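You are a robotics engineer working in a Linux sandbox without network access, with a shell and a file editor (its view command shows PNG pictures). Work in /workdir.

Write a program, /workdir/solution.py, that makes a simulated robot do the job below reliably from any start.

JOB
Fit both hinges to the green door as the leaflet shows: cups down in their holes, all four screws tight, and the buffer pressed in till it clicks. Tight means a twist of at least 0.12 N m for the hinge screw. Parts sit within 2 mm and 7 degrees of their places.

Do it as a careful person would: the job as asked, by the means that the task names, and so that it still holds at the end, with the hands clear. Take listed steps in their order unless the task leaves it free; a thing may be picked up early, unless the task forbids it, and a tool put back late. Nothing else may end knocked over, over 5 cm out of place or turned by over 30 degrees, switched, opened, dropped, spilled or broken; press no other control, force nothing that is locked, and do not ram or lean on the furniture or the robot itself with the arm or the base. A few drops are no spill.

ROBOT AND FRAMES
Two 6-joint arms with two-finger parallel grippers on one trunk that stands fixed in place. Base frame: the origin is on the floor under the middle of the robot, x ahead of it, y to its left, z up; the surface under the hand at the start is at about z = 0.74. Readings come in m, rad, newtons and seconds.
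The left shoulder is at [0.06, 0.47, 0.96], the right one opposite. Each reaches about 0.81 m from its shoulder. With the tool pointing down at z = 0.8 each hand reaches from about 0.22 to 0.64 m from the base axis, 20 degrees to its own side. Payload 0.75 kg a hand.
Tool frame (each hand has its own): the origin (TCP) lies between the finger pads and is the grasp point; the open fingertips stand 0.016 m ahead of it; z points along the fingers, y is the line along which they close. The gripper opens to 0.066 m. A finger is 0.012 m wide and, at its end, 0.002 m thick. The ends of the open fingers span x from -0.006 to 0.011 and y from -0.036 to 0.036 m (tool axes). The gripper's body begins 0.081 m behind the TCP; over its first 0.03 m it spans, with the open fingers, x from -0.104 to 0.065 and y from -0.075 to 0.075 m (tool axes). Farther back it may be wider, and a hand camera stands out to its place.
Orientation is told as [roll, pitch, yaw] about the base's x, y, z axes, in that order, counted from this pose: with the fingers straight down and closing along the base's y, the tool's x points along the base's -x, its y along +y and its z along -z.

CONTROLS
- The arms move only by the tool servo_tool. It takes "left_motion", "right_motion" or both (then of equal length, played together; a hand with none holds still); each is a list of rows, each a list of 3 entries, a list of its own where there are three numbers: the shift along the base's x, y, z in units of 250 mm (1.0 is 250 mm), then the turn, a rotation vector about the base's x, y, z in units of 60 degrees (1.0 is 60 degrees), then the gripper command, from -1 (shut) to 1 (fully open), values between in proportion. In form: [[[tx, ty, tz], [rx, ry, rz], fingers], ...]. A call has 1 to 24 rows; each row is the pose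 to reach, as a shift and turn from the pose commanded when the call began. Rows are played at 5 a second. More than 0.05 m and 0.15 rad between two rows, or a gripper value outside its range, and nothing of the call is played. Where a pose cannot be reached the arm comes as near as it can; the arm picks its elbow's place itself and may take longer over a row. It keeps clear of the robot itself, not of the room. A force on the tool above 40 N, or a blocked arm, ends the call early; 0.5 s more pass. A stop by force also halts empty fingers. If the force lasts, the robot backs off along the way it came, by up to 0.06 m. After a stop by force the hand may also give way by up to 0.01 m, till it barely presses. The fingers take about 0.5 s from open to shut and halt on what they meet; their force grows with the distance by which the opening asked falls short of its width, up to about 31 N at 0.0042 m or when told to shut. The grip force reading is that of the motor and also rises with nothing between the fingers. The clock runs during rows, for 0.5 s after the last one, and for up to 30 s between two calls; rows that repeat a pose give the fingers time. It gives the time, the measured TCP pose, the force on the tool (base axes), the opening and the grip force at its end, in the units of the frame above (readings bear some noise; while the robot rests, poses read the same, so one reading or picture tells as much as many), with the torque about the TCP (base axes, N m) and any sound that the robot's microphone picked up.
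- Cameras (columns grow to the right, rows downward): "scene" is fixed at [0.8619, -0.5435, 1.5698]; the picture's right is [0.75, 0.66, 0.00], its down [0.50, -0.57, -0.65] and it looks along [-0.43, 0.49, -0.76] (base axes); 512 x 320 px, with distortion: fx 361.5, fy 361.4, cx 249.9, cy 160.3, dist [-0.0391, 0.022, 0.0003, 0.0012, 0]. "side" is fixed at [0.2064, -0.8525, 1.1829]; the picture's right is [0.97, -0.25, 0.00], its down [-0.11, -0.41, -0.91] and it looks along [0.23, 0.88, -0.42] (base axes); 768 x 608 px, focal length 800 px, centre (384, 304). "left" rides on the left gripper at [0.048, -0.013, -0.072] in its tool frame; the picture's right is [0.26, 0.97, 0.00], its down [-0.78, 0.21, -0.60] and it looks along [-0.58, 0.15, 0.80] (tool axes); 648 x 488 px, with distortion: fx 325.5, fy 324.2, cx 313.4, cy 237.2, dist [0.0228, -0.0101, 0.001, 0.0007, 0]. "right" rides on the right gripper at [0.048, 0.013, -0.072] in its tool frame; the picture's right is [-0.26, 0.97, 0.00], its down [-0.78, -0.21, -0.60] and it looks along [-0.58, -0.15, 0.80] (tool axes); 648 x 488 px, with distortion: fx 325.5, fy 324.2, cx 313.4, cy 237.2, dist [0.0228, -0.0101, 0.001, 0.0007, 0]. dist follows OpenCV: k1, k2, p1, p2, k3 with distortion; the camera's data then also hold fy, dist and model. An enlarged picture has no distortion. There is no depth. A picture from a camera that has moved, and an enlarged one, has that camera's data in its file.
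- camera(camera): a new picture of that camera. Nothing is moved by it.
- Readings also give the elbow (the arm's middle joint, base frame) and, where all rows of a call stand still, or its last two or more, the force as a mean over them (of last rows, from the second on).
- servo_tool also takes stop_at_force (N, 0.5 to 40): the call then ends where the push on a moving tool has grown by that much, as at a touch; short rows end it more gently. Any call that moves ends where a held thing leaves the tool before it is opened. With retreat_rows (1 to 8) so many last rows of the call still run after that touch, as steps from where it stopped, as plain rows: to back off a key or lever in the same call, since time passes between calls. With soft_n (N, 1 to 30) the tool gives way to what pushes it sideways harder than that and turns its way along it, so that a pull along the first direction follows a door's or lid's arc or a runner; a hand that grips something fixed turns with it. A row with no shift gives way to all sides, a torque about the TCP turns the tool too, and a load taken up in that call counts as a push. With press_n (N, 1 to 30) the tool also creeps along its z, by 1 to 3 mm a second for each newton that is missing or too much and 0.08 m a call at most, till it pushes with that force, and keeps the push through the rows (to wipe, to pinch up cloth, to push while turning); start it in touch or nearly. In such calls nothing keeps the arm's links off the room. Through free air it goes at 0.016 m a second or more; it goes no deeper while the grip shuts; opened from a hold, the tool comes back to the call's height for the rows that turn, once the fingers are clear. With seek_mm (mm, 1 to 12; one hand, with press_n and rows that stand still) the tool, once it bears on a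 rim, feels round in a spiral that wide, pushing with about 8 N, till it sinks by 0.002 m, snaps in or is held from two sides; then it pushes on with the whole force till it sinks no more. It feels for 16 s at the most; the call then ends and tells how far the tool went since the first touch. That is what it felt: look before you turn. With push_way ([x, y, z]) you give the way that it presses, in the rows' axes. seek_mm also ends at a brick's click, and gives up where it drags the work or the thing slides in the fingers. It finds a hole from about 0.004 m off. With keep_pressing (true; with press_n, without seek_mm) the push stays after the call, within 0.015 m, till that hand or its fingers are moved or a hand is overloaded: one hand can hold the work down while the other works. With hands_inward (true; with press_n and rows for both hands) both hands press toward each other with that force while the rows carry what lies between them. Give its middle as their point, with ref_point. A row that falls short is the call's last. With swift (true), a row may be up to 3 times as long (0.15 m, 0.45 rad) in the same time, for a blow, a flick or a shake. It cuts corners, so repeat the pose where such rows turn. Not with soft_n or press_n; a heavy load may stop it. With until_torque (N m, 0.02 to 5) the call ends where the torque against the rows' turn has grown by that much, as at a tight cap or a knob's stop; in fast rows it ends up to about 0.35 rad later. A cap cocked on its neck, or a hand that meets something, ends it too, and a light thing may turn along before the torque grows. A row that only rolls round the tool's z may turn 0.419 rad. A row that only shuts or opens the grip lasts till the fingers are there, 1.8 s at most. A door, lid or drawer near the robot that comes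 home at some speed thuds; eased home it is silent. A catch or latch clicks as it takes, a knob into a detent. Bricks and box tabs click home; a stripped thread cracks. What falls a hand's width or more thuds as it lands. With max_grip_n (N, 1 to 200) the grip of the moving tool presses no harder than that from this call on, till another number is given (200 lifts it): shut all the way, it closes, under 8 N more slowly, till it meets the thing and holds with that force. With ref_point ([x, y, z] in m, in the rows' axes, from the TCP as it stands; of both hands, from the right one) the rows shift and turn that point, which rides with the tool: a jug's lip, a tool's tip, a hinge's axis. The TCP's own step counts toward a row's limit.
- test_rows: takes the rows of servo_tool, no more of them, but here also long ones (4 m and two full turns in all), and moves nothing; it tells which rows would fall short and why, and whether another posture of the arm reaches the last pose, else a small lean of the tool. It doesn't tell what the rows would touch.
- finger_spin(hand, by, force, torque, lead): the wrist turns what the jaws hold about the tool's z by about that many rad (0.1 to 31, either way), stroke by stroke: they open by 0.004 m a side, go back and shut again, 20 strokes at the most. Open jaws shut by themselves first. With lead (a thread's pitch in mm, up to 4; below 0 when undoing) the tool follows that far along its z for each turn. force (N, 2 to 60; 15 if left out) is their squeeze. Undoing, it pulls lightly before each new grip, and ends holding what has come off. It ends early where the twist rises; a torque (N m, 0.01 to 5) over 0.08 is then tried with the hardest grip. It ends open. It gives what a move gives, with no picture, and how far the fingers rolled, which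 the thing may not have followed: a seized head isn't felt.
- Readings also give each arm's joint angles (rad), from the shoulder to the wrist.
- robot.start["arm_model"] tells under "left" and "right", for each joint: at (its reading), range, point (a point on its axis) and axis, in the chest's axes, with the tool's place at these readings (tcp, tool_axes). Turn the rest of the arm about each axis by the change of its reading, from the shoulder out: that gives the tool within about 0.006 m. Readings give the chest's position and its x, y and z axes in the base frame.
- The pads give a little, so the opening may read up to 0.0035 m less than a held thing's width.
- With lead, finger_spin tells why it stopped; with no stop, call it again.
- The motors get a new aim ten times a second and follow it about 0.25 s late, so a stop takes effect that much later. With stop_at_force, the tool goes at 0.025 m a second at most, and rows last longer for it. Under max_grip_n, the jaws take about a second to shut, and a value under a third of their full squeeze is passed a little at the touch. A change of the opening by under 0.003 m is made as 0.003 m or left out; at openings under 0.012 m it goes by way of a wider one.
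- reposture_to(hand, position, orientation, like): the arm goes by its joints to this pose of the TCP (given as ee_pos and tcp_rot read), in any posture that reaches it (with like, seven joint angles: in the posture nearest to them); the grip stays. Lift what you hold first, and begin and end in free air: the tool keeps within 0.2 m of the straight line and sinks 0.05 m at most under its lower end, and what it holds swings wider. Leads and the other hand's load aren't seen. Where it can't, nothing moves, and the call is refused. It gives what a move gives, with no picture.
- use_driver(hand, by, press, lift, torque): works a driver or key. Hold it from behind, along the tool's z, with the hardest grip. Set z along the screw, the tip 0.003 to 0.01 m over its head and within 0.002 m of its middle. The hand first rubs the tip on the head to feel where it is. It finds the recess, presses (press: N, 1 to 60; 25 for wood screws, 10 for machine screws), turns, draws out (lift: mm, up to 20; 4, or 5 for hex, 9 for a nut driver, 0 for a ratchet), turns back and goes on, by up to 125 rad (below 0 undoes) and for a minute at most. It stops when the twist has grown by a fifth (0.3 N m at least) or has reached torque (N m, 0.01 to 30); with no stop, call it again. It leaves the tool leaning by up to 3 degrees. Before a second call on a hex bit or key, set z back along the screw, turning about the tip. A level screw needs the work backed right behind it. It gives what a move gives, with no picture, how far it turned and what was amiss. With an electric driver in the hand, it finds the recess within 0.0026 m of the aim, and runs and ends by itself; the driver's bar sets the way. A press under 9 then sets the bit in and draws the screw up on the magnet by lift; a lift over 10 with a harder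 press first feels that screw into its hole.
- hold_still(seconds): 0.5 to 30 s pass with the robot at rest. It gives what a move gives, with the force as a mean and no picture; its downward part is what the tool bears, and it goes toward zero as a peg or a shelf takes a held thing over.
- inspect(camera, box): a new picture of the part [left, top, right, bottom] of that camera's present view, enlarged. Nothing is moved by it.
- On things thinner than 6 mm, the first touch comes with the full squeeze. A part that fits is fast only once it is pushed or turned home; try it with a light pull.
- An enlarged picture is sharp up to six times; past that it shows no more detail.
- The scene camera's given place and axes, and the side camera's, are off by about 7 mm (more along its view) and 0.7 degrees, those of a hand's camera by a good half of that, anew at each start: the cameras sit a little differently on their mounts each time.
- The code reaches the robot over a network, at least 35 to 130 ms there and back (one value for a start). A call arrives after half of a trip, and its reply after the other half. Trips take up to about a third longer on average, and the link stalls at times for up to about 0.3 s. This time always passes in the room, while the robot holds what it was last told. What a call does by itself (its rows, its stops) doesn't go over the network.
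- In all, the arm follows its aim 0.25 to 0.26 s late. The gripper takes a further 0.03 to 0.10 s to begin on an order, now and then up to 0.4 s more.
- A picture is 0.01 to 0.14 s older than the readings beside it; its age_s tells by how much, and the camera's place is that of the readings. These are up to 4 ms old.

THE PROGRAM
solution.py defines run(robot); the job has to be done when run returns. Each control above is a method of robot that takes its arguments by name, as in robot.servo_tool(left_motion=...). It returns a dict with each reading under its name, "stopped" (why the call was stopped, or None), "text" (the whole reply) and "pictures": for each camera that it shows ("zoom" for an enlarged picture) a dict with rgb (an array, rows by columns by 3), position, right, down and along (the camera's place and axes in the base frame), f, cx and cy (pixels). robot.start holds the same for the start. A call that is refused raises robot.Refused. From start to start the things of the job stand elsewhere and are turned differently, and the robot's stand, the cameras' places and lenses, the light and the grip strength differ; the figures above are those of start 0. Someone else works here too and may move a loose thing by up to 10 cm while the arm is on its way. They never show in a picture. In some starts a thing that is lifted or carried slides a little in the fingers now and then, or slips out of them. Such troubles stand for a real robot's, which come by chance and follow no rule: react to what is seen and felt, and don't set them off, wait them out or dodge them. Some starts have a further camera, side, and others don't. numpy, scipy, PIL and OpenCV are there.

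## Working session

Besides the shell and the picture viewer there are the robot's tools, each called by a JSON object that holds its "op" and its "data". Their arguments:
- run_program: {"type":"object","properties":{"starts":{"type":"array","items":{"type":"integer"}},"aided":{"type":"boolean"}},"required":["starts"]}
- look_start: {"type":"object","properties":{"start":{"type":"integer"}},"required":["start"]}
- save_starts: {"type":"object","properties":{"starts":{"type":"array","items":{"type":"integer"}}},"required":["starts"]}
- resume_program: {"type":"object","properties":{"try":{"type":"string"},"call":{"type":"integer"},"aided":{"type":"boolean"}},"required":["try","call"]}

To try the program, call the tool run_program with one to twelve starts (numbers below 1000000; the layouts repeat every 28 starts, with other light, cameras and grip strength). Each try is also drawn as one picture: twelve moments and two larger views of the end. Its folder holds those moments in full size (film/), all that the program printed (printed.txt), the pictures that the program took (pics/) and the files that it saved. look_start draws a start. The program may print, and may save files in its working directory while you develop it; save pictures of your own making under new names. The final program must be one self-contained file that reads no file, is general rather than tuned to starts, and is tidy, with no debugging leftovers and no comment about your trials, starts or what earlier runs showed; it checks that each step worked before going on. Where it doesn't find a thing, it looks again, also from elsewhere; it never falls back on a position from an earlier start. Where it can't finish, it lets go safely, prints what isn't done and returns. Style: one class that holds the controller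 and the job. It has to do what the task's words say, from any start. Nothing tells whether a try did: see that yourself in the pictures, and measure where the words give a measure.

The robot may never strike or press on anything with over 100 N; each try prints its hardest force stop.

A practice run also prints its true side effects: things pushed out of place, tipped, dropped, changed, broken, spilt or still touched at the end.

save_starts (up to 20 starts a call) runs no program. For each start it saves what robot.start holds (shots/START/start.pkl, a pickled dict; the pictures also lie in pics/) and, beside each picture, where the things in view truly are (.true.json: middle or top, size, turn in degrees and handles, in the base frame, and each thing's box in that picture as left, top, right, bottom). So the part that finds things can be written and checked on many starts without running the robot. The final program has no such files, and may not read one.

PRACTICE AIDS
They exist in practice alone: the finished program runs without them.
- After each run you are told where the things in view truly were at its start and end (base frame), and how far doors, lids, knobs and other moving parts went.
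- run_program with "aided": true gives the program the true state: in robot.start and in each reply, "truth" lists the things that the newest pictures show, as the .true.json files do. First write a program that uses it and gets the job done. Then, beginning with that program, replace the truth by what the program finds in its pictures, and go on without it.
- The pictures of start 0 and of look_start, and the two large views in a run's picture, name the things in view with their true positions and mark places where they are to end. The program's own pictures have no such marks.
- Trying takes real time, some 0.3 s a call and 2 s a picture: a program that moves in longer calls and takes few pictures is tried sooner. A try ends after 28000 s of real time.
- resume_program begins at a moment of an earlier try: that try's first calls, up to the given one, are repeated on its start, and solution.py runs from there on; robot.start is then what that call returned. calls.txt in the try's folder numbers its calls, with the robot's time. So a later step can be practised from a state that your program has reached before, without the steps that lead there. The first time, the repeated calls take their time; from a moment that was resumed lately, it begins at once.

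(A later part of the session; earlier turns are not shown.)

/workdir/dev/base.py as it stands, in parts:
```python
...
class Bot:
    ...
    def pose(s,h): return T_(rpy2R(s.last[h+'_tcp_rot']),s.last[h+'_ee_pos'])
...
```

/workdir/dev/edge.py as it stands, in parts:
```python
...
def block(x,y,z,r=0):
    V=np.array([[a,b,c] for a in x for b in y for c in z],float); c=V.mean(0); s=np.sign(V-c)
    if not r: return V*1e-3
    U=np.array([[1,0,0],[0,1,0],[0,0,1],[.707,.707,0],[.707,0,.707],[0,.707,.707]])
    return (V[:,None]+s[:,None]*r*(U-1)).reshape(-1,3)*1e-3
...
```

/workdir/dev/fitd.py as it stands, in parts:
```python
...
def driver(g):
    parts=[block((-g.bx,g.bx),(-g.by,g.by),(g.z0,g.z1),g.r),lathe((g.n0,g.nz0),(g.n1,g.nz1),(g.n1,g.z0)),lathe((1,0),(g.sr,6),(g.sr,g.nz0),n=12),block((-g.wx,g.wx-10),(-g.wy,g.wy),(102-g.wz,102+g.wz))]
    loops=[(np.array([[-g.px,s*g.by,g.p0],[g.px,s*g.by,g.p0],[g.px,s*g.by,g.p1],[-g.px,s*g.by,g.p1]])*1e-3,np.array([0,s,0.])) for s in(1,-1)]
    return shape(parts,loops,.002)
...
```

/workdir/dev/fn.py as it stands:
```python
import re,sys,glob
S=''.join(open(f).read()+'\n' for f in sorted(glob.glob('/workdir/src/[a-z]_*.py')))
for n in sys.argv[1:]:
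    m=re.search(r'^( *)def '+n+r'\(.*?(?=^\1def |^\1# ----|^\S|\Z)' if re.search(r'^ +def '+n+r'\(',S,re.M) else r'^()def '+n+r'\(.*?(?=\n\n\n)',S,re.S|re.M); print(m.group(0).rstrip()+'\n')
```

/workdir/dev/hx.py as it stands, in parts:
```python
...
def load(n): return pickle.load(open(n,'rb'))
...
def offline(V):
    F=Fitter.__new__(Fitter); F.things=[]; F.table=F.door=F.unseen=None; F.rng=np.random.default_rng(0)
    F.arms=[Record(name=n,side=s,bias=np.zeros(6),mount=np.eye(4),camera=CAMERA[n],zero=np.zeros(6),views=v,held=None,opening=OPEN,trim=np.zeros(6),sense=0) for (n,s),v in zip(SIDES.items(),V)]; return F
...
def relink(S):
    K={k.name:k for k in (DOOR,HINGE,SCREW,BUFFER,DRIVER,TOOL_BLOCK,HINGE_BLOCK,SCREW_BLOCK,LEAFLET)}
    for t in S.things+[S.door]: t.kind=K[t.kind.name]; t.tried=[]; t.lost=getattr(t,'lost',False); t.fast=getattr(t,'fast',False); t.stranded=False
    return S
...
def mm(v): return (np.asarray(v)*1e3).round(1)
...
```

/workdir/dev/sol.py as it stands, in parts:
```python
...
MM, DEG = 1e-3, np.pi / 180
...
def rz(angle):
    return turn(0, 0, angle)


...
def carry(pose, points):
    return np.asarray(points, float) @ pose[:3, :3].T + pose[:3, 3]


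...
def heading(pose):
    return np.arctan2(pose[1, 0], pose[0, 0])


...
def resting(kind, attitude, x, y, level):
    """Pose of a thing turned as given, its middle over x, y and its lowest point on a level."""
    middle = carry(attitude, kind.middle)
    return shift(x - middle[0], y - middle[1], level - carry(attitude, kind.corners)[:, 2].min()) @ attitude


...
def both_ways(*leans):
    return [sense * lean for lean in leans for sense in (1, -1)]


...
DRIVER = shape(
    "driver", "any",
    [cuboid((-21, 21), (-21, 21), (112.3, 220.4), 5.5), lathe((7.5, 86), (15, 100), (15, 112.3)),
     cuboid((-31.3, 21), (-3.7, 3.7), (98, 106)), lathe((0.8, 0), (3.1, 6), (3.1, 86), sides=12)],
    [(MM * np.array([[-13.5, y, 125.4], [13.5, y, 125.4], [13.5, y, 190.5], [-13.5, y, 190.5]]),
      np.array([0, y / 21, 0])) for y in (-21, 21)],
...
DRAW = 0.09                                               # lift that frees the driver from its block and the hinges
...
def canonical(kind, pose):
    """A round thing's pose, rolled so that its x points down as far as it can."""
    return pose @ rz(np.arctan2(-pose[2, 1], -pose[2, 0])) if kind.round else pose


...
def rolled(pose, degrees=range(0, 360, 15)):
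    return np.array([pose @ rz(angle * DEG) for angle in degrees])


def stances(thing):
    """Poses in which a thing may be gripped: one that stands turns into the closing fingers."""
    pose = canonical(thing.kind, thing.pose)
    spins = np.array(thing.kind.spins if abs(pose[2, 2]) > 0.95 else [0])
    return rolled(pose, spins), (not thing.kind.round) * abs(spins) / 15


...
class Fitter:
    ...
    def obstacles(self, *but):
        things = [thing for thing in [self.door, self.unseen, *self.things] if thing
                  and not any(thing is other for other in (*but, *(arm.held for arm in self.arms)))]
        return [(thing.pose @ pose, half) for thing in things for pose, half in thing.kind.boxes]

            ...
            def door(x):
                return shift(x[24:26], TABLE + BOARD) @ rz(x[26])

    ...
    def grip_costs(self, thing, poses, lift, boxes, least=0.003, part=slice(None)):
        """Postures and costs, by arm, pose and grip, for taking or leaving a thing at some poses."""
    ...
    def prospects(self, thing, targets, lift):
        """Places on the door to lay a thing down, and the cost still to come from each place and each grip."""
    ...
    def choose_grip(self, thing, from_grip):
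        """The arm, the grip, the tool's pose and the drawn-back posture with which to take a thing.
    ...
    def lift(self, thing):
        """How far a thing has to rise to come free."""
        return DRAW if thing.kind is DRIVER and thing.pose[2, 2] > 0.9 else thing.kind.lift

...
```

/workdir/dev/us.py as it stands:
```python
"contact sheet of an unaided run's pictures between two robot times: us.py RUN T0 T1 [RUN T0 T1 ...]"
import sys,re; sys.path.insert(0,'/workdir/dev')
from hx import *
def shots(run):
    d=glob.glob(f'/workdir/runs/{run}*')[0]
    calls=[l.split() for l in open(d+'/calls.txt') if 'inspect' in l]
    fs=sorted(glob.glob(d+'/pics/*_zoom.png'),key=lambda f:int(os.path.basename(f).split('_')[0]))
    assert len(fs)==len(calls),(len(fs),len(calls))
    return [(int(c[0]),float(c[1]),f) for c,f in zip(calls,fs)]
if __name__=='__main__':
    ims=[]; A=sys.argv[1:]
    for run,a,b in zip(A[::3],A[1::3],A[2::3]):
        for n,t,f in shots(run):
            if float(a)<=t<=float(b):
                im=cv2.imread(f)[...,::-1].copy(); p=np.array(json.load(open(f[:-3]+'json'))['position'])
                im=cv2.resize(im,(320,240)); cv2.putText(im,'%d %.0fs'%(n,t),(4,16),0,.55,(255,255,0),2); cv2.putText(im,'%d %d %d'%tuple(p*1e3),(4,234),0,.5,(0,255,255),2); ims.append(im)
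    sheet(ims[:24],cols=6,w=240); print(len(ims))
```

```bash
cd /workdir; ls runs 2>/dev/null | tail -3; ls -d */ | head -40; d=$(ls -d */079_start1076 2>/dev/null | head -1); echo $d; tail -60 $d/printed.txt
```

```text
079_start1099
079_start1100
079_start1103
dev/
pics/
runs/
shots/
src/
src_pre_tidy/
start0/
tmp/
versions/
runs/079_start1076
0 s: find the parts and the tools
236 s: fit hinge 1
353 s: fit hinge 2
429 s: set screw 3
  trouble: the screw left the fingers
523 s: set screw 3
  trouble: the screw left the fingers
554 s: set screw 3
  trouble: the screw left the fingers
619 s: see whether a screw is in its hole
624 s: set screw 1
749 s: set screw 4
874 s: set screw 2
  trouble: a short move is out of the right arm's reach
952 s: find the door
970 s: set screw 2
1056 s: tighten screw 1
1126 s: tighten screw 2
1162 s: tighten screw 3
  trouble: the driver left the fingers
1220 s: tighten screw 3
  trouble: the driver does not come into a grip that serves
1424 s: tighten screw 3
  trouble: the driver does not come into a grip that serves
1557 s: tighten screw 3
1632 s: tighten screw 4
1661 s: put the driver back
  trouble: no grip brings the driver to its place
1693 s: put the driver back
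  trouble: no grip brings the driver to its place
1699 s: put the driver back
  trouble: no grip brings the driver to its place
1705 s: put the driver back
  trouble: no grip brings the driver to its place
1713 s: put the driver back
  trouble: no grip brings the driver to its place
1719 s: put the driver back
  trouble: no grip brings the driver to its place
1724 s: put the driver back
  trouble: no grip brings the driver to its place
1730 s: put the driver back
  trouble: no grip brings the driver to its place
1736 s: put the driver back
  trouble: no grip brings the driver to its place
1742 s: put the driver back
  trouble: no grip brings the driver to its place
1748 s: put the driver back
  trouble: no grip brings the driver to its place
1754 s: put the driver back
  trouble: no grip brings the driver to its place
1762 s: set the buffer
  trouble: the right arm was stopped: stopped in row 3 (right hand): the held thing left the tool; the commanded pose is now the measured one
1788 s: set the buffer
1909 s: press the buffer in
  trouble: no grip brings the driver to its place
Not done: put the driver back
```

```bash
cd /workdir; ls -t dev/*.py | head -20; ls runs/079_start1076 | head; sed -n 945,965p solution.py; grep -n "^DRIVER\|^BLOCK\|^MOUTH\|^DRAW\|REGRIP =" solution.py; python dev/fn.py driver_grips free_places reachable 2>&1 | head -90; ls shots | head -40 | tr '\n' ' '
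```

```text
dev/sol.py
dev/t63.py
dev/t62.py
dev/t61.py
dev/crop.py
dev/t60.py
dev/t59.py
dev/t58.py
dev/t57.py
dev/t56.py
dev/t55.py
dev/t54.py
dev/t53.py
dev/t52.py
dev/t51.py
dev/t50.py
dev/t48.py
dev/exp.py
dev/t47.py
dev/t46.py
calls.txt
film
film.png
pics
printed.txt
solution.py
# ----------------------------------------------------------------------------------- the job

class Fitter:
    """Drives the two arms and does the job.  A step that fails raises RuntimeError.

    Of each arm it learns: bias, the error of the joints' readings; mount, that of the camera's place; zero, that
    of the pose reading; and trim, what has to be added to the motors' aim near the present pose.
    """

    def __init__(self, robot):
        self.robot, self.readings = robot, dict(robot.start)
        self.rng = np.random.default_rng(0)
        self.table = self.door = self.driver = self.block = self.unseen = None
        self.things, self.drawn = [], np.zeros(3)
        self.surveyed, self.heard, self.failures = False, set(), Counter()
        self.arms = [Record(name=name, side=side, lens=robot.start["pictures"][name], views=[], tint=None,
                            bias=np.zeros(6), mount=np.eye(4), zero=np.zeros(6), trim=np.zeros(6), sense=0,
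                            opening=OPEN, held=None, grip=None, stroke=None, parked=False, jolted=False)
                     for name, side in SIDES.items()]
        for arm in self.arms:                             # a camera may sit farther along its view than usual
            usual, given = self.read_pose(arm) @ CAMERA[arm.name], camera_pose(arm.lens)
426:MOUTH = np.array([0, 0, 0.064])                           # of the driver's hole, in the tool block's frame
498:DRIVER = shape(
520:BLOCK_ALONE = shape("block", "any", [cuboid((-35, 35), (-137, 53), (-6, 64))], [(lathe((5, 64)), UP)], spacing=2 * MM)
538:DRAW = 0.09                                               # lift that frees the driver from its block and the hinges
540:REGRIP = 2.5                                              # cost of laying a thing down and taking it again
Traceback (most recent call last):
  File "/workdir/dev/fn.py", line 4, in <module>
    m=re.search(r'^( *)def '+n+r'\(.*?(?=^\1def |^\1# ----|^\S|\Z)' if re.search(r'^ +def '+n+r'\(',S,re.M) else r'^()def '+n+r'\(.*?(?=\n\n\n)',S,re.S|re.M); print(m.group(0).rstrip()+'\n')
                                                                                                                                                                     ^^^^^^^
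AttributeError: 'NoneType' object has no attribute 'group'
0 1 10 11 12 13 14 15 16 17 18 19 2 20 21 22 23 24 25 26 27 3 4 5 6 7 8 9 
```

```bash
cd /workdir; for f in runs/079_start1076/*.txt runs/079_start1076/*.json; do echo == $f; wc $f; done; ls runs/079_start1076/film | tail -5; ls runs/079_start1096/film; cat dev/crop.py
```

```text
== runs/079_start1076/calls.txt
  865  3460 19550 runs/079_start1076/calls.txt
== runs/079_start1076/printed.txt
  56  397 1997 runs/079_start1076/printed.txt
== runs/079_start1076/*.json
07_883s.png
08_1097s.png
09_1350s.png
10_1584s.png
11_1956s.png
00_0s.png
01_45s.png
02_80s.png
03_127s.png
04_210s.png
05_339s.png
06_545s.png
07_747s.png
08_973s.png
09_1144s.png
10_1338s.png
11_1561s.png
"crop.py RUN T0 x y z [size]: crops round a world point from an unaided run's pictures after T0"
from us import *
run,t0,*pt=sys.argv[1:]; size=float(pt[3]) if len(pt)>3 else .12; pt=np.array(pt[:3],float); ims=[]
for n,t,f in shots(run):
    if t<float(t0): continue
    J=json.load(open(f[:-3]+'json')); p=Record(rgb=cv2.imread(f)[...,::-1].copy(),f=J['f'],centre=np.array([J['cx'],J['cy']]),pose=camera_pose(J))
    u=project(p,pt); h,w=p.rgb.shape[:2]; r=size/2*scale(p,pt)
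    if carry(inv(p.pose),pt)[2]<.03 or not(0<u[0]<w and 0<u[1]<h): continue
    M=np.array([[150/r,0,150-u[0]*150/r],[0,150/r,150-u[1]*150/r]]); im=cv2.warpAffine(p.rgb,M,(300,300),flags=cv2.INTER_CUBIC)
    cv2.putText(im,'%d %.0fs'%(n,t),(4,16),0,.55,(255,255,0),2); ims.append(im)
print(len(ims)); sheet(ims[-10:],cols=5,w=300)wc: 'runs/079_start1076/*.json': No such file or directory
```

```bash
cd /workdir; cat dev/t63.py; echo ------; cat dev/t62.py; echo ------; cat dev/us.py; sed -n 495,575p solution.py; python dev/fn.py free_places; python dev/fn.py reachable
```

```text
from hx import *
n_all=n_bad=0
for f in sorted(glob.glob('/workdir/runs/06[2-9]*/state.pkl')+glob.glob('/workdir/runs/073*/state.pkl')):
    S=load(f); prev={}; F=offline([[],[]])
    for d in S.dabs:
        name,goal,q,n=d[0],d[1],d[8],d[10]; q0=prev[name][0] if name in prev and n-prev[name][1]<=2 else q
        F.joints=lambda a:q0; n_all+=1
        try: F.close_by(F.arms[name=='right'],goal,.3)
        except RuntimeError: n_bad+=1; print(f[14:-10],n,d[9],'miss',mm(d[6]))
        prev[name]=q,n
print(n_bad,n_all)
------
from hx import *
B=[];D=[];M=[]
for f in sorted(glob.glob('/workdir/runs/06[2-9]*/state.pkl')+glob.glob('/workdir/runs/073*/state.pkl')):
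    S=load(f); prev={}
    for d in S.dabs:
        name,goal,q,n=d[0],d[1],d[8],d[10]; j=nearest(SIDES[name],goal,q)
        B.append(j[2]-ELBOW_SET); M.append(norm(d[6]))
        if name in prev and n-prev[name][1]<=2: D.append(abs(nearest(SIDES[name],goal,prev[name][0])-prev[name][0]).max())
        prev[name]=q,n
B,D,M=map(np.array,(B,D,M)); print(len(B),'bend',np.percentile(B,[0,.1,.5,1,5,50]),'step',np.percentile(D,[50,95,99,99.9,100]))
for lo,hi in((0,.2),(.2,.3),(.3,.4),(.4,.5),(.5,.7),(.7,3)):
    k=(B>lo)&(B<=hi); print(lo,hi,k.sum(),k.any() and mm(np.percentile(M[k],[50,90,100])))
------
"contact sheet of an unaided run's pictures between two robot times: us.py RUN T0 T1 [RUN T0 T1 ...]"
import sys,re; sys.path.insert(0,'/workdir/dev')
from hx import *
def shots(run):
    d=glob.glob(f'/workdir/runs/{run}*')[0]
    calls=[l.split() for l in open(d+'/calls.txt') if 'inspect' in l]
    fs=sorted(glob.glob(d+'/pics/*_zoom.png'),key=lambda f:int(os.path.basename(f).split('_')[0]))
    assert len(fs)==len(calls),(len(fs),len(calls))
    return [(int(c[0]),float(c[1]),f) for c,f in zip(calls,fs)]
if __name__=='__main__':
    ims=[]; A=sys.argv[1:]
    for run,a,b in zip(A[::3],A[1::3],A[2::3]):
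        for n,t,f in shots(run):
            if float(a)<=t<=float(b):
                im=cv2.imread(f)[...,::-1].copy(); p=np.array(json.load(open(f[:-3]+'json'))['position'])
                im=cv2.resize(im,(320,240)); cv2.putText(im,'%d %.0fs'%(n,t),(4,16),0,.55,(255,255,0),2); cv2.putText(im,'%d %d %d'%tuple(p*1e3),(4,234),0,.5,(0,255,255),2); ims.append(im)
    sheet(ims[:24],cols=6,w=240); print(len(ims))
    grips=pinches([shift(0, 0, 0.014)], range(35, 71, 5), 14, 28, 12, (-1,), slant=0.002)
    + any_way(11, ry(90 * DEG), 15, 30, 12) + by_the_stem(6.5))

DRIVER = shape(
    "driver", "any",
    [cuboid((-21, 21), (-21, 21), (112.3, 220.4), 5.5), lathe((7.5, 86), (15, 100), (15, 112.3)),
     cuboid((-31.3, 21), (-3.7, 3.7), (98, 106)), lathe((0.8, 0), (3.1, 6), (3.1, 86), sides=12)],
    [(MM * np.array([[-13.5, y, 125.4], [13.5, y, 125.4], [13.5, y, 190.5], [-13.5, y, 190.5]]),
      np.array([0, y / 21, 0])) for y in (-21, 21)],
    spacing=2 * MM, middle=(0, 0, 150), rests=[ry(90 * DEG), rx(90 * DEG), rx(-90 * DEG), ry(-95 * DEG)],
    leanings=[], places={0: 0, 1: 0.5, 2: 0.5}, spins=both_ways(0, 5, 12, 24), round=False, mass=0.37, lift=0.03,
    back=0.05, wobble=0.09, reach=2, least=0.42,
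    grips=[grip for spin, cost in ((0, 0), (90, 0.5)) for flip in (1, -1)
           for lean, more in ((55, 1), (65, 0.25), (75, 0), (85, 0.6), (95, 0.6), (110, 0.6), (125, 0.6))
           for grip in pinches([shift(0, 0, 0.15) @ rz(spin * DEG)],
                               both_ways(lean), 42, 66, 6, (flip,), cost + more)])

HANDLE = lathe(*((17, z) for z in range(114, 220, 20)), sides=8)          # points within the driver's handle
PLAIN = MM * np.array([[x, y, z] for x in (-21.5, 21.5) for y in (-8, 8) for z in (135, 158, 180)])   # orange faces
RED_END = MM * np.array([[-31.8, 0, 102]] + [[x, y, 102] for x in (-29, -25) for y in (-4.2, 4.2)])  # of its bar
BIT = shape("bit", "any", DRIVER.parts, spacing=0.8 * MM, flat=True)      # for close views of the driver's front
FLANGE = shape("flange", "any", HINGE.parts, HINGE.marks, 0.8 * MM, flat=True)
HOLE = shape("hole", "any", [lathe((4, -0.05), (4, 0), sides=32)], spacing=0.4 * MM)
EDGE = shape("edge", "green", DOOR.parts, spacing=MM, flat=True)
RIM = Record(planes=[ConvexHull(carry(shift(-0.005, 0, 0), lathe((36, -2), (36, 4)))).equations])
BLOCK_ALONE = shape("block", "any", [cuboid((-35, 35), (-137, 53), (-6, 64))], [(lathe((5, 64)), UP)], spacing=2 * MM)
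TOOL_BLOCK = shape("tool block", "tan", BLOCK_ALONE.parts + [lathe((16, 64), (16, 190), at=(0, -84), sides=8)],
                   spacing=1)                             # with the hand driver that stands in it
HINGE_BLOCK = shape("hinge block", "tan", [cuboid((-100, 100), (-55, 55), (0, 18))],
                    spacing=4 * MM, flat=True, wells=[(-0.05, 0, 0), (0.05, 0, 0)])
SCREW_BLOCK = shape("screw block", "tan", [cuboid((-70, 70), (-45, 45), (0, 18))],
                    spacing=4 * MM, flat=True, wells=[])
LEAFLET = shape("leaflet", "white", [carry(ry(-61 * DEG), cuboid((0, 305), (-204, 204), (-4, 0))),
                                     cuboid((0, 170), (-204, 204), (0, 3))], spacing=6 * MM)
LEAFLET.boxes[0] = ry(-61 * DEG) @ shift(0.152, 0, -0.03), np.array([0.155, 0.205, 0.032])


# ---------------------------------------------------------------------------------- planning

TRIES, STEPS = 12, 150                                    # failures allowed in each step of the job; steps in all
PATIENCE = 5400                                           # seconds after which no further step is begun
SEARCHES = 4                                              # vain searches before a thing is given up
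FIRMLY, LIGHTLY = 200, 13                                 # limits of the grip's force
DRAW = 0.09                                               # lift that frees the driver from its block and the hinges
OVERHANG = 0.105                                          # how far the door may be drawn toward the table's edge
REGRIP = 2.5                                              # cost of laying a thing down and taking it again
SURVEY = ((0.5, 0.0, -45, 15, 0), (0.62, 0.15, -30, 20, 1.5), (0.68, 0.38, -10, 20, -1.5), (0.45, 0.5, 20, 5, 0),
          (0.42, 0.22, -45, 5, 2.3))                      # the left arm's views: x, y, azimuth, tilt, wrist roll
CLOSER = ((0.08, 0.1, 50, 0), (0.05, 0, 45, 2.4),
          (-0.06, 0.08, 30, -2.4))                        # views of the door: x, y, tilt, wrist roll
SPOTS = [(x, y) for x in (-0.09, -0.04, 0.02) for y in (-0.16, -0.11, -0.06, 0, 0.05, 0.11, 0.16)
         if norm([x + 0.105, y]) > 0.04 and (x < -0.05 or y > -0.08)]     # on the door, clear of holes and label


def search(*radii):
    """Sideways offsets at which to feel for a hole: its middle a few times, then rings round it."""
    return [0 * UP] * 4 + [carry(rz(angle), [far, 0, 0]) for i, far in enumerate(radii) for angle in circle(6 + 4 * i)]


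def overreach(door):
    """By how much a cup, or the wrist of a hand that puts a hinge into it, lies beyond an arm's easy reach."""
    return max(norm(abs(carry(door @ cup, point)[:2]) - SHOULDER[:2]) - reach
               for cup in CUPS for point, reach in ((0 * UP, 0.685), ([-0.18, 0, 0], 0.551)))


def unseen(height):
    """Stands in for all that has not been seen yet, up to a height over the table."""
    slab = shape("unseen", "any", [cuboid((350, 1300), (-900, 900), (0, height / MM))], spacing=1)
    return new(slab, shift(0, 0, TABLE))


def new(kind, pose):
    """A thing on the table.

    seat: its hole in the door's frame, once it is in one; pushed: the driver has borne on it; fast: it is home;
    lost: it has to be looked for; stranded: no grip gets at it; tried: the tool's poses in earlier grips.
    """
    return Record(kind=kind, pose=pose, seat=None, pushed=False, fast=False, lost=False, stranded=False,
                  misses=0, searches=0, tried=[], score=0)


    def free_places(self, thing, attitude=None):
        """Poses in which a thing can be laid on the door, at rest or else in some attitude, and the risk of each."""
        kind = thing.kind
        ways = [(kind.rests[k], risk) for k, risk in kind.places.items()] if attitude is None else [(attitude, 0)]
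        if kind.round and attitude is None and thing.pose[2, 2] < -0.9:      # held by the stem, it cannot lie flat
            ways += [(ry(100 * DEG), 0.5), (ry(np.pi), 1)]
        spots = [(x, y, 3 * (x + self.drawn[0] < -0.12)) for x, y in SPOTS]      # near the table's edge, it might fall
        places, risk = map(np.array, zip(*((self.door.pose @ resting(kind, rz(angle) @ way, x, y, 0), risk + brink)
                                           for x, y, brink in spots for angle in circle(16) for way, risk in ways)))
        hulls, boxes = spread(places, kind.hull), self.obstacles(thing, self.door, self.unseen)
        free = np.all([box_distance(hulls, *box).min(1) > 0.03 for box in boxes], 0)
        return places[free], risk[free]

    def reachable(self, thing, far, removed, gripped, least):
        """Whether a grip, or a gripped hinge, gets at a thing once the door is drawn so far and some parts are gone."""
        here = self.door.pose
        self.move_door(shift(-far, 0, 0) @ here)
        poses, self.unseen = (stances(thing)[0], None) if gripped is thing else (behind(thing), unseen(BOARD))
        cost = self.grip_costs(gripped, poses, self.lift(gripped), self.obstacles(thing, *removed), least)[1]
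        self.unseen = None
        self.move_door(here)
        return np.isfinite(cost).any()
```

View /workdir/runs/079_start1076/film/11_1956s.png

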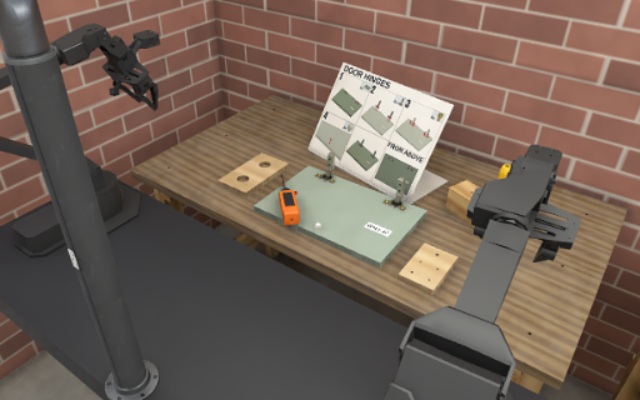

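```bash
cd /workdir; cat dev/hx.py | head -70; for f in runs/*/state.pkl; do s=$(echo $f | sed 's/.*start\([0-9]*\).*/\1/'); [ $((s%28)) = 12 ] && echo $f; done; cat shots/12/pics/*scene*.true.json | head -c 2500
```

```text
import pickle,time,json,glob,traceback,os
from sol import *
import sol
np.set_printoptions(linewidth=200,suppress=True,precision=2)
def sheet(ims,name='a',cols=4,w=384):
    ims=[cv2.resize(np.ascontiguousarray(i if i.ndim==3 else np.dstack([i]*3)),(w,int(round(w*ims[0].shape[0]/ims[0].shape[1]))),interpolation=cv2.INTER_AREA) for i in ims]
    while len(ims)%cols: ims.append(ims[0]*0)
    cv2.imwrite('/workdir/tmp/'+name+'.png',np.vstack([np.hstack(ims[i:i+cols]) for i in range(0,len(ims),cols)])[...,::-1])
def log(*a):
    with open('log.txt','a') as f: print(*a,file=f)
def save(n,o): pickle.dump(o,open(n+'.pkl','wb'))
def load(n): return pickle.load(open(n,'rb'))
def start_no(): return int(os.getcwd().split('start')[-1])
def truths(s):
    th={}
    for f in glob.glob(f'/workdir/shots/{s%28}/pics/*.true.json'):
        for t in json.load(open(f))['things']: th[(t['name'],tuple(t['centre']))]=t
    return list(th.values())
def offline(V):
    F=Fitter.__new__(Fitter); F.things=[]; F.table=F.door=F.unseen=None; F.rng=np.random.default_rng(0)
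    F.arms=[Record(name=n,side=s,bias=np.zeros(6),mount=np.eye(4),camera=CAMERA[n],zero=np.zeros(6),views=v,held=None,opening=OPEN,trim=np.zeros(6),sense=0) for (n,s),v in zip(SIDES.items(),V)]; return F
def draw(p,kind,T,im=None,col=(255,0,0)):
    im=p.rgb.copy() if im is None else im
    for u in edges(p,kind,T)[1]:
        if abs(u).max()<3000: cv2.circle(im,tuple(u.round().astype(int).tolist()),1,col,-1)
    return im
def true_pose(t):
    c=np.array(t['centre']); n=t['name']
    if n=='concealed hinge': K,A=HINGE,rz((t['yaw']+90)*DEG)@ry(t['tilt']*DEG)
    elif n=='hinge screw': K,A=SCREW,rz(t['yaw']*DEG)@ry(t['tilt']*DEG)
    elif n=='door buffer': K,A=BUFFER,rz(t['yaw']*DEG)@ry(t['tilt']*DEG)
    elif n=='electric cross screwdriver': return DRIVER,shift(c-[0,0,.153])@rz((t['yaw']+90)*DEG)
    elif n=='hinge block': return HINGE_BLOCK,shift(c[:2],TABLE)@rz((t['yaw']+90)*DEG)
    elif n=='screw block': return SCREW_BLOCK,shift(c[:2],TABLE)@rz((t['yaw']+90)*DEG)
    elif n=='wall unit door': return DOOR,shift(c[:2],TABLE+BOARD)@rz((t['yaw']+90)*DEG)
    else: return None,None
    return K,shift(c-carry(A,K.middle))@A
class Dev(Fitter):
    """harness: remembers truths and pictures"""
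    def __init__(s,robot):
        s.th={}; s.dabs=[]; s.pics=[]; s.n=0; super().__init__(robot); s.t0=time.time()
    def call(s,c,**a):
        r=super().call(c,**a); s.n+=1; s.why=(r.get('stopped'),r.get('left_width'),r.get('right_width'))
        if c=='inspect' and 'truth' in r: s.now=r['truth']
        return r
    def picture(s,arm,point=None,size=None):
        p=super().picture(arm,point,size); s.pics.append(p); p.truth=getattr(s,'now',[]); p.point=point; p.arm=arm.name; p.n=s.n; return p
    def err(s,thing,truth=None):
        c=[(norm(carry(T,K.middle)-carry(thing.pose,K.middle)),T,t) for t in (truth or s.pics[-1].truth) for K,T in [true_pose(t)] if K is thing.kind]
        if not c: return 'no truth'
        d,T,t=min(c,key=lambda c:c[0]); K=thing.kind
        ang=np.arccos(np.clip(T[:3,2]@thing.pose[:3,2],-1,1))/DEG
        return '%s d=%s axis %.1f yaw %.1f (tilt %s)'%(K.name,((carry(thing.pose,K.middle)-carry(T,K.middle))*1e3).round(1),ang,((heading(thing.pose)-heading(T))/DEG+180)%360-180,t['tilt'])
    def dump(s,name='state'):
        for a in s.arms: a.views=[]
        save(name,Record(arms=s.arms,things=s.things,door=s.door,driver=s.driver,block=s.block,n=s.n,dabs=s.dabs,drawn=s.drawn,table=s.table))
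def relink(S):
    K={k.name:k for k in (DOOR,HINGE,SCREW,BUFFER,DRIVER,TOOL_BLOCK,HINGE_BLOCK,SCREW_BLOCK,LEAFLET)}
    for t in S.things+[S.door]: t.kind=K[t.kind.name]; t.tried=[]; t.lost=getattr(t,'lost',False); t.fast=getattr(t,'fast',False); t.stranded=False
    return S
import functools
def traced(cls,*names):
    for n in names:
        def mk(f,n):
            def g(s,*a,**k):
                r=f(s,*a,**k); getattr(s,'on_'+n)(r,*a,**k); return r
            return g
        setattr(cls,n,mk(getattr(cls,n),n))
def mm(v): return (np.asarray(v)*1e3).round(1)
class Trace(Dev):
runs/045_start12/state.pkl
runs/046_start12/state.pkl
runs/065_start236/state.pkl
{"time_s": 0.0, "things": [{"name": "concealed hinge", "centre": [0.365, 0.311, 0.783], "size": [0.066, 0.046, 0.085], "yaw": 106.0, "tilt": 0, "foot_top_z": [0.74, 0.826], "box": [256, 100, 267, 121]}, {"name": "concealed hinge", "centre": [0.763, 0.41, 0.783], "size": [0.066, 0.046, 0.085], "yaw": -100.0, "tilt": 0, "foot_top_z": [0.74, 0.826], "box": [356, 106, 376, 126]}, {"name": "hinge screw", "centre": [0.445, -0.336, 0.744], "size": [0.011, 0.011, 0.017], "yaw": 180.0, "tilt": 77, "foot_top_z": [0.736, 0.753]}, {"name": "hinge screw", "centre": [0.324, -0.239, 0.744], "size": [0.011, 0.011, 0.017], "yaw": -169.0, "tilt": 77, "foot_top_z": [0.736, 0.753]}, {"name": "hinge screw", "centre": [0.587, -0.297, 0.744], "size": [0.011, 0.011, 0.017], "yaw": 96.0, "tilt": 77, "foot_top_z": [0.736, 0.753]}, {"name": "hinge screw", "centre": [0.374, -0.175, 0.744], "size": [0.011, 0.011, 0.017], "yaw": -175.0, "tilt": 77, "foot_top_z": [0.736, 0.753]}, {"name": "door buffer", "centre": [0.56, -0.214, 0.748], "size": [0.016, 0.016, 0.02], "yaw": 148.0, "tilt": 90, "foot_top_z": [0.74, 0.756], "box": [268, 243, 275, 251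]}, {"name": "wall unit door", "centre": [0.505, 0.05, 0.749], "size": [0.397, 0.26, 0.018], "yaw": -90.0, "tilt": 0, "foot_top_z": [0.74, 0.758], "box": [221, 125, 326, 236]}, {"name": "screw block", "centre": [0.445, -0.25, 0.749], "size": [0.09, 0.14, 0.018], "yaw": -90.0, "tilt": 0, "foot_top_z": [0.74, 0.758], "box": [202, 225, 257, 269]}, {"name": "hinge block", "centre": [0.515, 0.36, 0.749], "size": [0.11, 0.2, 0.018], "yaw": -90.0, "tilt": 0, "foot_top_z": [0.74, 0.758], "box": [273, 101, 327, 132]}, {"name": "cross screwdriver", "centre": [0.694, -0.317, 0.841], "size": [0.032, 0.028, 0.19], "yaw": -111.0, "tilt": 1, "foot_top_z": [0.746, 0.936], "box": [308, 269, 327, 294]}, {"name": "electric cross screwdriver", "centre": [0.723, -0.239, 0.899], "size": [0.042, 0.042, 0.134], "yaw": -111.0, "tilt": 0, "foot_top_z": [0.832, 0.966], "box": [322, 230, 354, 269]}]}
```

```bash
cd /workdir/dev; cat > t64.py <<'EOF'
from hx import *
S=relink(load('/workdir/runs/065_start236/state.pkl'))
F=offline([[],[]]); F.things,F.door,F.driver,F.block,F.drawn,F.table=S.things,S.door,S.driver,S.block,np.zeros(3),S.table
for t in F.things: print(t.kind.name,mm(t.pose[:3,3]),round(heading(t.pose)/DEG))
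for a in F.arms: a.grip=None; a.parked=True
F.joints=lambda a:np.array([1.075,0.457,0.855,0.002,1.854,1.068]) if a.name=='left' else np.array([.428,.019,1.571,.002,1.573,.422])
home=F.driver.pose
for k,rest in enumerate(DRIVER.rests):
  for ang in (-140,30):
    F.driver.pose=F.door.pose@resting(DRIVER,rz(ang*DEG)@rest,-0.04,0.11,0)
    out=[]
    for name,deg in (('own',both_ways(0,6,12,18)),('any',range(0,360,15))):
        t0=time.time()
        fg=F.prospects(F.driver,rolled(F.block.pose,deg),DRAW)[2]
        F.driver.misses=2; F.driver.tried=[]
        try: a,g,_,_=F.choose_grip(F.driver,fg); r='%s %.1f'%(a.name,fg[F.arms.index(a) if False else int(a.name=="right"),[g is h for h in DRIVER.grips].index(True)])
        except RuntimeError as e: r='NONE'
        out.append((name,r,int(np.isfinite(fg).sum()),round(time.time()-t0,1)))
    print(k,ang,out,flush=True)
EOF
timeout 200 python t64.py
```

```text
leaflet [699.7 115.2 740. ] -11
hinge block [514.9 360.3 740. ] 1
screw block [ 451.5 -247.2  740. ] 1
tool block [ 730.  -233.7  745.6] -20
driver [ 730.7 -232.2  742.8] -13
hinge [618.  -60.7 757.5] 2
hinge [616.7 168.9 757.5] 1
screw [608.4 -36.8 746. ] 0
screw [608.6 -84.8 746. ] 0
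screw [607.1 192.8 746. ] 0
screw [607.3 144.8 746. ] 0
buffer [405.3  52.9 749.3] 0
0 -140 [('own', 'left 4.2', 28, 0.7), ('any', 'left 4.6', 88, 0.7)]
0 30 [('own', 'left 4.4', 28, 0.7), ('any', 'left 4.8', 88, 0.9)]
1 -140 [('own', 'NONE', 28, 0.6), ('any', 'left 6.1', 88, 0.6)]
1 30 [('own', 'NONE', 28, 0.6), ('any', 'left 6.3', 88, 0.7)]
2 -140 [('own', 'NONE', 28, 0.6), ('any', 'left 6.3', 88, 0.6)]
2 30 [('own', 'NONE', 28, 0.6), ('any', 'left 6.1', 88, 0.7)]
3 -140 [('own', 'NONE', 28, 0.6), ('any', 'NONE', 88, 0.7)]
3 30 [('own', 'NONE', 28, 0.6), ('any', 'NONE', 88, 0.7)]
```

```bash
cd /workdir; grep -n "misses" solution.py; python dev/fn.py take set_down set_aside lift; cat build.sh; ls dev/*.py | tr '\n' ' '; cat runs/073*/solution.py | head -60
```

```text
573:                  misses=0, searches=0, tried=[], score=0)
825:        def misses(x):
830:            miss = misses(x)
831:            jac = np.array([(misses(x + 1e-6 * d) - miss) / 1e-6 for d in np.eye(6)]).T
835:    fitting, weights = found[abs(misses(x)) < max(0.3 * MM * dots, 0.9)], kind.weights[index]
1330:            def misses(x):
1342:            x = least_squares(misses, guess, x_scale=0.01, ftol=1e-4).x
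1792:        for least in (0.003, 0.0, -0.003)[:1 + thing.misses]:
1798:        thing.lost, thing.stranded, thing.misses = True, thing.misses > 1, thing.misses + 1
1826:            thing.misses += 1
1839:        askew = kind is DRIVER and self.width(arm) > grip.span + 0.0003 * (1 + thing.misses)
1841:            thing.misses += 1
2539:                   key=lambda thing: (not self.holder(thing), norm(thing.pose[:3, 3] - place) + 0.1 * thing.misses))
    def take(self, thing, from_grip):
        """Grip a thing and lift it; nothing is taken if the last look shows it elsewhere."""
        kind = thing.kind
        arm, grip, planned, joints = self.choose_grip(thing, from_grip)
        self.travel(arm, joints, grip.opening)
        if not self.look_at(arm, thing):
            thing.misses += 1
            return
        goal = min(stances(thing)[0] @ grip.tool, key=lambda tool: norm(offset(tool, planned)[3:]))
        if norm(offset(goal, planned, grip.point) * np.repeat([1, 0.05], 3)) > 0.012:
            return
        way, far, deep = (-UP, 0.012, 0.002) if kind.round else (goal[:3, 2], 0.02, 0)
        short = shift(-way * far) @ goal
        self.line(arm, short)
        thing.tried.append(goal)
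        if self.settle(arm, short, grip.point, way, 2) and self.arrive(arm, goal, grip.point, way, deep):
            self.fingers(arm, 0, LIGHTLY if kind.round and not grip.fine else FIRMLY)
        thinnest = 0.002 if kind is SCREW and not grip.fine else 0.65 * grip.span - 0.0015
        missed = arm.opening or not thinnest < self.width(arm) < 1.35 * grip.span + 0.0015
        askew = kind is DRIVER and self.width(arm) > grip.span + 0.0003 * (1 + thing.misses)
        if missed or askew:
            thing.misses += 1
            self.fingers(arm, grip.opening)
            self.line(arm, shift(0, 0, 0.01) @ goal @ shift(0, 0, -kind.back))
            if not missed:                                # a handle caught by its corners has turned part of the way
                thing.tried.pop()
                self.look_at(arm, thing)
            return
        slip = untwist(shift(-grip.point) @ inv(self.tool(arm)) @ goal @ shift(grip.point)) * [0, 1, 0, 1, 0, 1]
        arm.grip = Record(**vars(grip), width=self.width(arm), first_score=0,
                          hold=shift(grip.point) @ twist(slip) @ shift(-grip.point) @ inv(grip.tool))
        arm.held, thing.seat, thing.fast, thing.pushed, thing.stranded = thing, None, False, False, False
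        if self.in_block(thing):
            self.draw_out(arm)
        else:
            self.lift_off(arm)
        self.check_hold(arm)

    def set_down(self, arm, places, extra=0.0):
        """Lay the held thing down at the best of some places, let it go and see how it has come to rest.

        A small thing that has twisted in the fingers is let go as it hangs, and left to tip over.
        """
        thing = arm.held
        if thing.kind.round:
            self.ease_grip(arm)
        for _ in range(3):
            choices = [(shift(0, 0, drop) @ places, extra) for drop in (0, 0.006, 0.014)]
            if thing.kind.round:
                poses, risk = self.free_places(thing, DOWN @ ry(-35 * DEG) @ arm.grip.hold)
                choices[2:2] = [(shift(0, 0, drop) @ poses, risk) for drop in (0, 0.006)]
            for poses, risk in choices:
                cost, pose, joints = self.choose_pose(arm, poses, thing.kind.lift, risk)
                if np.isfinite(cost):
                    break
            else:
                raise RuntimeError(f"there is no room to lay the {thing.kind.name} down")
            if self.carry_to(arm, joints):
                break
        goal, point = pose @ inv(arm.grip.hold), carry(arm.grip.hold, thing.kind.middle)
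        self.line(arm, shift(0, 0, 0.008) @ goal)
        self.settle(arm, shift(0, 0, 0.008) @ goal, point, tries=1)
        self.dab(arm, goal, point, deep=0.003)
        self.let_go(arm)
        self.look_at(arm, thing)

    def set_aside(self, arm):
        """Lay the held thing down on the door wherever that is easy; failing that, the driver goes into its block."""
        places, risk = self.free_places(arm.held)
        side = sum(np.sign(thing.pose[1, 3]) for thing in self.things if thing.stranded)     # leave the way to it free
        try:
            self.set_down(arm, places, risk + 15 * side * places[:, 1, 3])
        except RuntimeError:
            if arm.held is not self.driver:
                raise
            self.stow_driver()

    def lift(self, thing):
        """How far a thing has to rise to come free."""
        return DRAW if thing.kind is DRIVER and thing.pose[2, 2] > 0.9 else thing.kind.lift

#!/bin/bash
cd /workdir; cat src/[a-z]_*.py > dev/sol.py
dev/arm.py dev/astdiff.py dev/base.py dev/calib.py dev/crop.py dev/door1.py dev/ed.py dev/edge.py dev/exp.py dev/exp_drag.py dev/exp_drop.py dev/exp_screws.py dev/exp_whole.py dev/fitd.py dev/fith.py dev/fk.py dev/fn.py dev/fr1.py dev/hx.py dev/kin1.py dev/kin2.py dev/meas.py dev/plan.py dev/plot.py dev/rig.py dev/see.py dev/sol.py dev/stub.py dev/t1.py dev/t10.py dev/t11.py dev/t12.py dev/t13.py dev/t14.py dev/t15.py dev/t16.py dev/t17.py dev/t18.py dev/t19.py dev/t2.py dev/t20.py dev/t21.py dev/t22.py dev/t23.py dev/t24.py dev/t25.py dev/t26.py dev/t27.py dev/t28.py dev/t29.py dev/t3.py dev/t30.py dev/t31.py dev/t32.py dev/t33.py dev/t34.py dev/t35.py dev/t4.py dev/t40.py dev/t41.py dev/t42.py dev/t43.py dev/t44.py dev/t45.py dev/t46.py dev/t47.py dev/t48.py dev/t5.py dev/t50.py dev/t51.py dev/t52.py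 dev/t53.py dev/t54.py dev/t55.py dev/t56.py dev/t57.py dev/t58.py dev/t59.py dev/t6.py dev/t60.py dev/t61.py dev/t62.py dev/t63.py dev/t64.py dev/t7.py dev/t8.py dev/t9.py dev/us.py import sys; sys.path.insert(0,'/workdir/dev')
exec(open('/workdir/dev/exp.py').read())
import sys; sys.path.insert(0,'/workdir/dev')
exec(open('/workdir/dev/exp.py').read())
```

```bash
cd /workdir/dev; cat > t65.py <<'EOF'
from hx import *
S=relink(load('/workdir/runs/065_start236/state.pkl'))
F=offline([[],[]]); F.things,F.door,F.driver,F.block,F.drawn,F.table=S.things,S.door,S.driver,S.block,np.zeros(3),S.table
for a in F.arms: a.grip=None; a.parked=True
F.joints=lambda a:np.array([1.075,0.457,0.855,0.002,1.854,1.068]) if a.name=='left' else np.array([.428,.019,1.571,.002,1.573,.422])
for k in (0,3):
  for ang in (-140,30,100):
    F.driver.pose=F.door.pose@resting(DRIVER,rz(ang*DEG)@DRIVER.rests[k],-0.04,0.11,0)
    print(k,ang,mm(carry(F.driver.pose,DRIVER.middle)),F.driver.pose[2,:3], canonical(DRIVER,F.driver.pose)[2])
    poses=stances(F.driver)[0]
    fg=F.prospects(F.driver,rolled(F.block.pose,both_ways(0,6,12,18)),DRAW)[2]
    for least in (.003,0,-.003):
        c=F.grip_costs(F.driver,poses,F.lift(F.driver),F.obstacles(F.driver),least)[1]
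        print('  ',least,np.isfinite(c).sum(),np.isfinite(c+fg[:,None]).sum())
EOF
timeout 200 python t65.py; cd ..; python dev/fn.py canonical resting runs postures obstacles pinches
```

```text
0 -140 [469.7 163.2 778.5] [-1.  0.  0.] [-1.    0.    0.    0.78]
   0.003 14 14
   0 14 14
   -0.003 14 14
0 30 [469.7 163.2 778.5] [-1.  0.  0.] [-1.    0.    0.    0.78]
   0.003 14 14
   0 14 14
   -0.003 14 14
0 100 [469.7 163.2 778.5] [-1.  0.  0.] [-1.    0.    0.    0.78]
   0.003 12 12
   0 12 12
   -0.003 12 12
3 -140 [469.7 163.2 784.9] [ 1.    0.   -0.09] [ 1.    0.   -0.09  0.8 ]
   0.003 14 0
   0 14 0
   -0.003 14 0
3 30 [469.7 163.2 784.9] [ 1.    0.   -0.09] [ 1.    0.   -0.09  0.8 ]
   0.003 14 0
   0 14 0
   -0.003 14 0
3 100 [469.7 163.2 784.9] [ 1.    0.   -0.09] [ 1.    0.   -0.09  0.8 ]
   0.003 10 0
   0 10 0
   -0.003 10 0
def canonical(kind, pose):
    """A round thing's pose, rolled so that its x points down as far as it can."""
    return pose @ rz(np.arctan2(-pose[2, 1], -pose[2, 0])) if kind.round else pose

def resting(kind, attitude, x, y, level):
    """Pose of a thing turned as given, its middle over x, y and its lowest point on a level."""
    middle = carry(attitude, kind.middle)
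    return shift(x - middle[0], y - middle[1], level - carry(attitude, kind.corners)[:, 2].min()) @ attitude

def runs(kind, tools, lift):
    """For each tool pose at a thing: that pose, the pose drawn back, and the pose lifted."""
    return np.stack([shift(0, 0, 0.004) @ tools, shift(0, 0, 0.004) @ tools @ shift(0, 0, -kind.back),
                     shift(0, 0, lift) @ tools], -3)

    def postures(self, arm, tools, balls, boxes, room=(0.003, 0.014), near=None):
        """Best posture and its cost for each run of tool poses (last axis but two) in a stack."""
        joints, cost = inverse(arm.side, tools)
        cost = cost.mean(-1) / 2 + cost[..., 0] / 2
        cost[abs(joints - joints[..., :1, :]).max((-1, -2)) > 0.7] = np.inf
        usable = np.isfinite(cost)
        if usable.any():
            space = np.hstack([clearance(arm.side, part, balls, boxes).min(-1)
                               for part in np.array_split(joints[usable], usable.sum() // 500 + 1)])
            cost[usable] += shortfall(space, room[1], room[0])
        near = self.joints(arm) if near is None else near
        cost += 0.06 * abs(joints[..., 0, :] - near).sum(-1) + 0.08 * abs(joints[..., 0, 3])
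        return np.where((cost[0] <= cost[1])[..., None, None], *joints), cost.min(0)

    def obstacles(self, *but):
        things = [thing for thing in [self.door, self.unseen, *self.things] if thing
                  and not any(thing is other for other in (*but, *(arm.held for arm in self.arms)))]
        return [(thing.pose @ pose, half) for thing in things for pose, half in thing.kind.boxes]

def pinches(frames, leans, width, opening, depth, flips=(1, -1), cost=0.0, fine=True, slant=0.0):
    """Grips across each frame's y, the fingers leaning from its -z toward its x.

    With flip 1 the camera rides on the side of the frame's z, with -1 on the other.  Only fine
    grips serve to put a thing in its final place; the camera has to see that place past the thing.
    """
    point = np.array([PAD, 0, depth * MM])
    return [Record(tool=frame @ ry(-lean * DEG) @ DOWN @ rz(np.pi * (flip * (lean or 1) > 0)) @ shift(-point),
                   point=point, span=width * MM, opening=opening * MM, cost=cost + slant * (lean - leans[0]) ** 2,
                   fine=fine and (flip > 0 or abs(lean) < 50 or norm(frame[:3, 3]) < 0.02))
            for frame in frames for lean in leans for flip in flips]
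```

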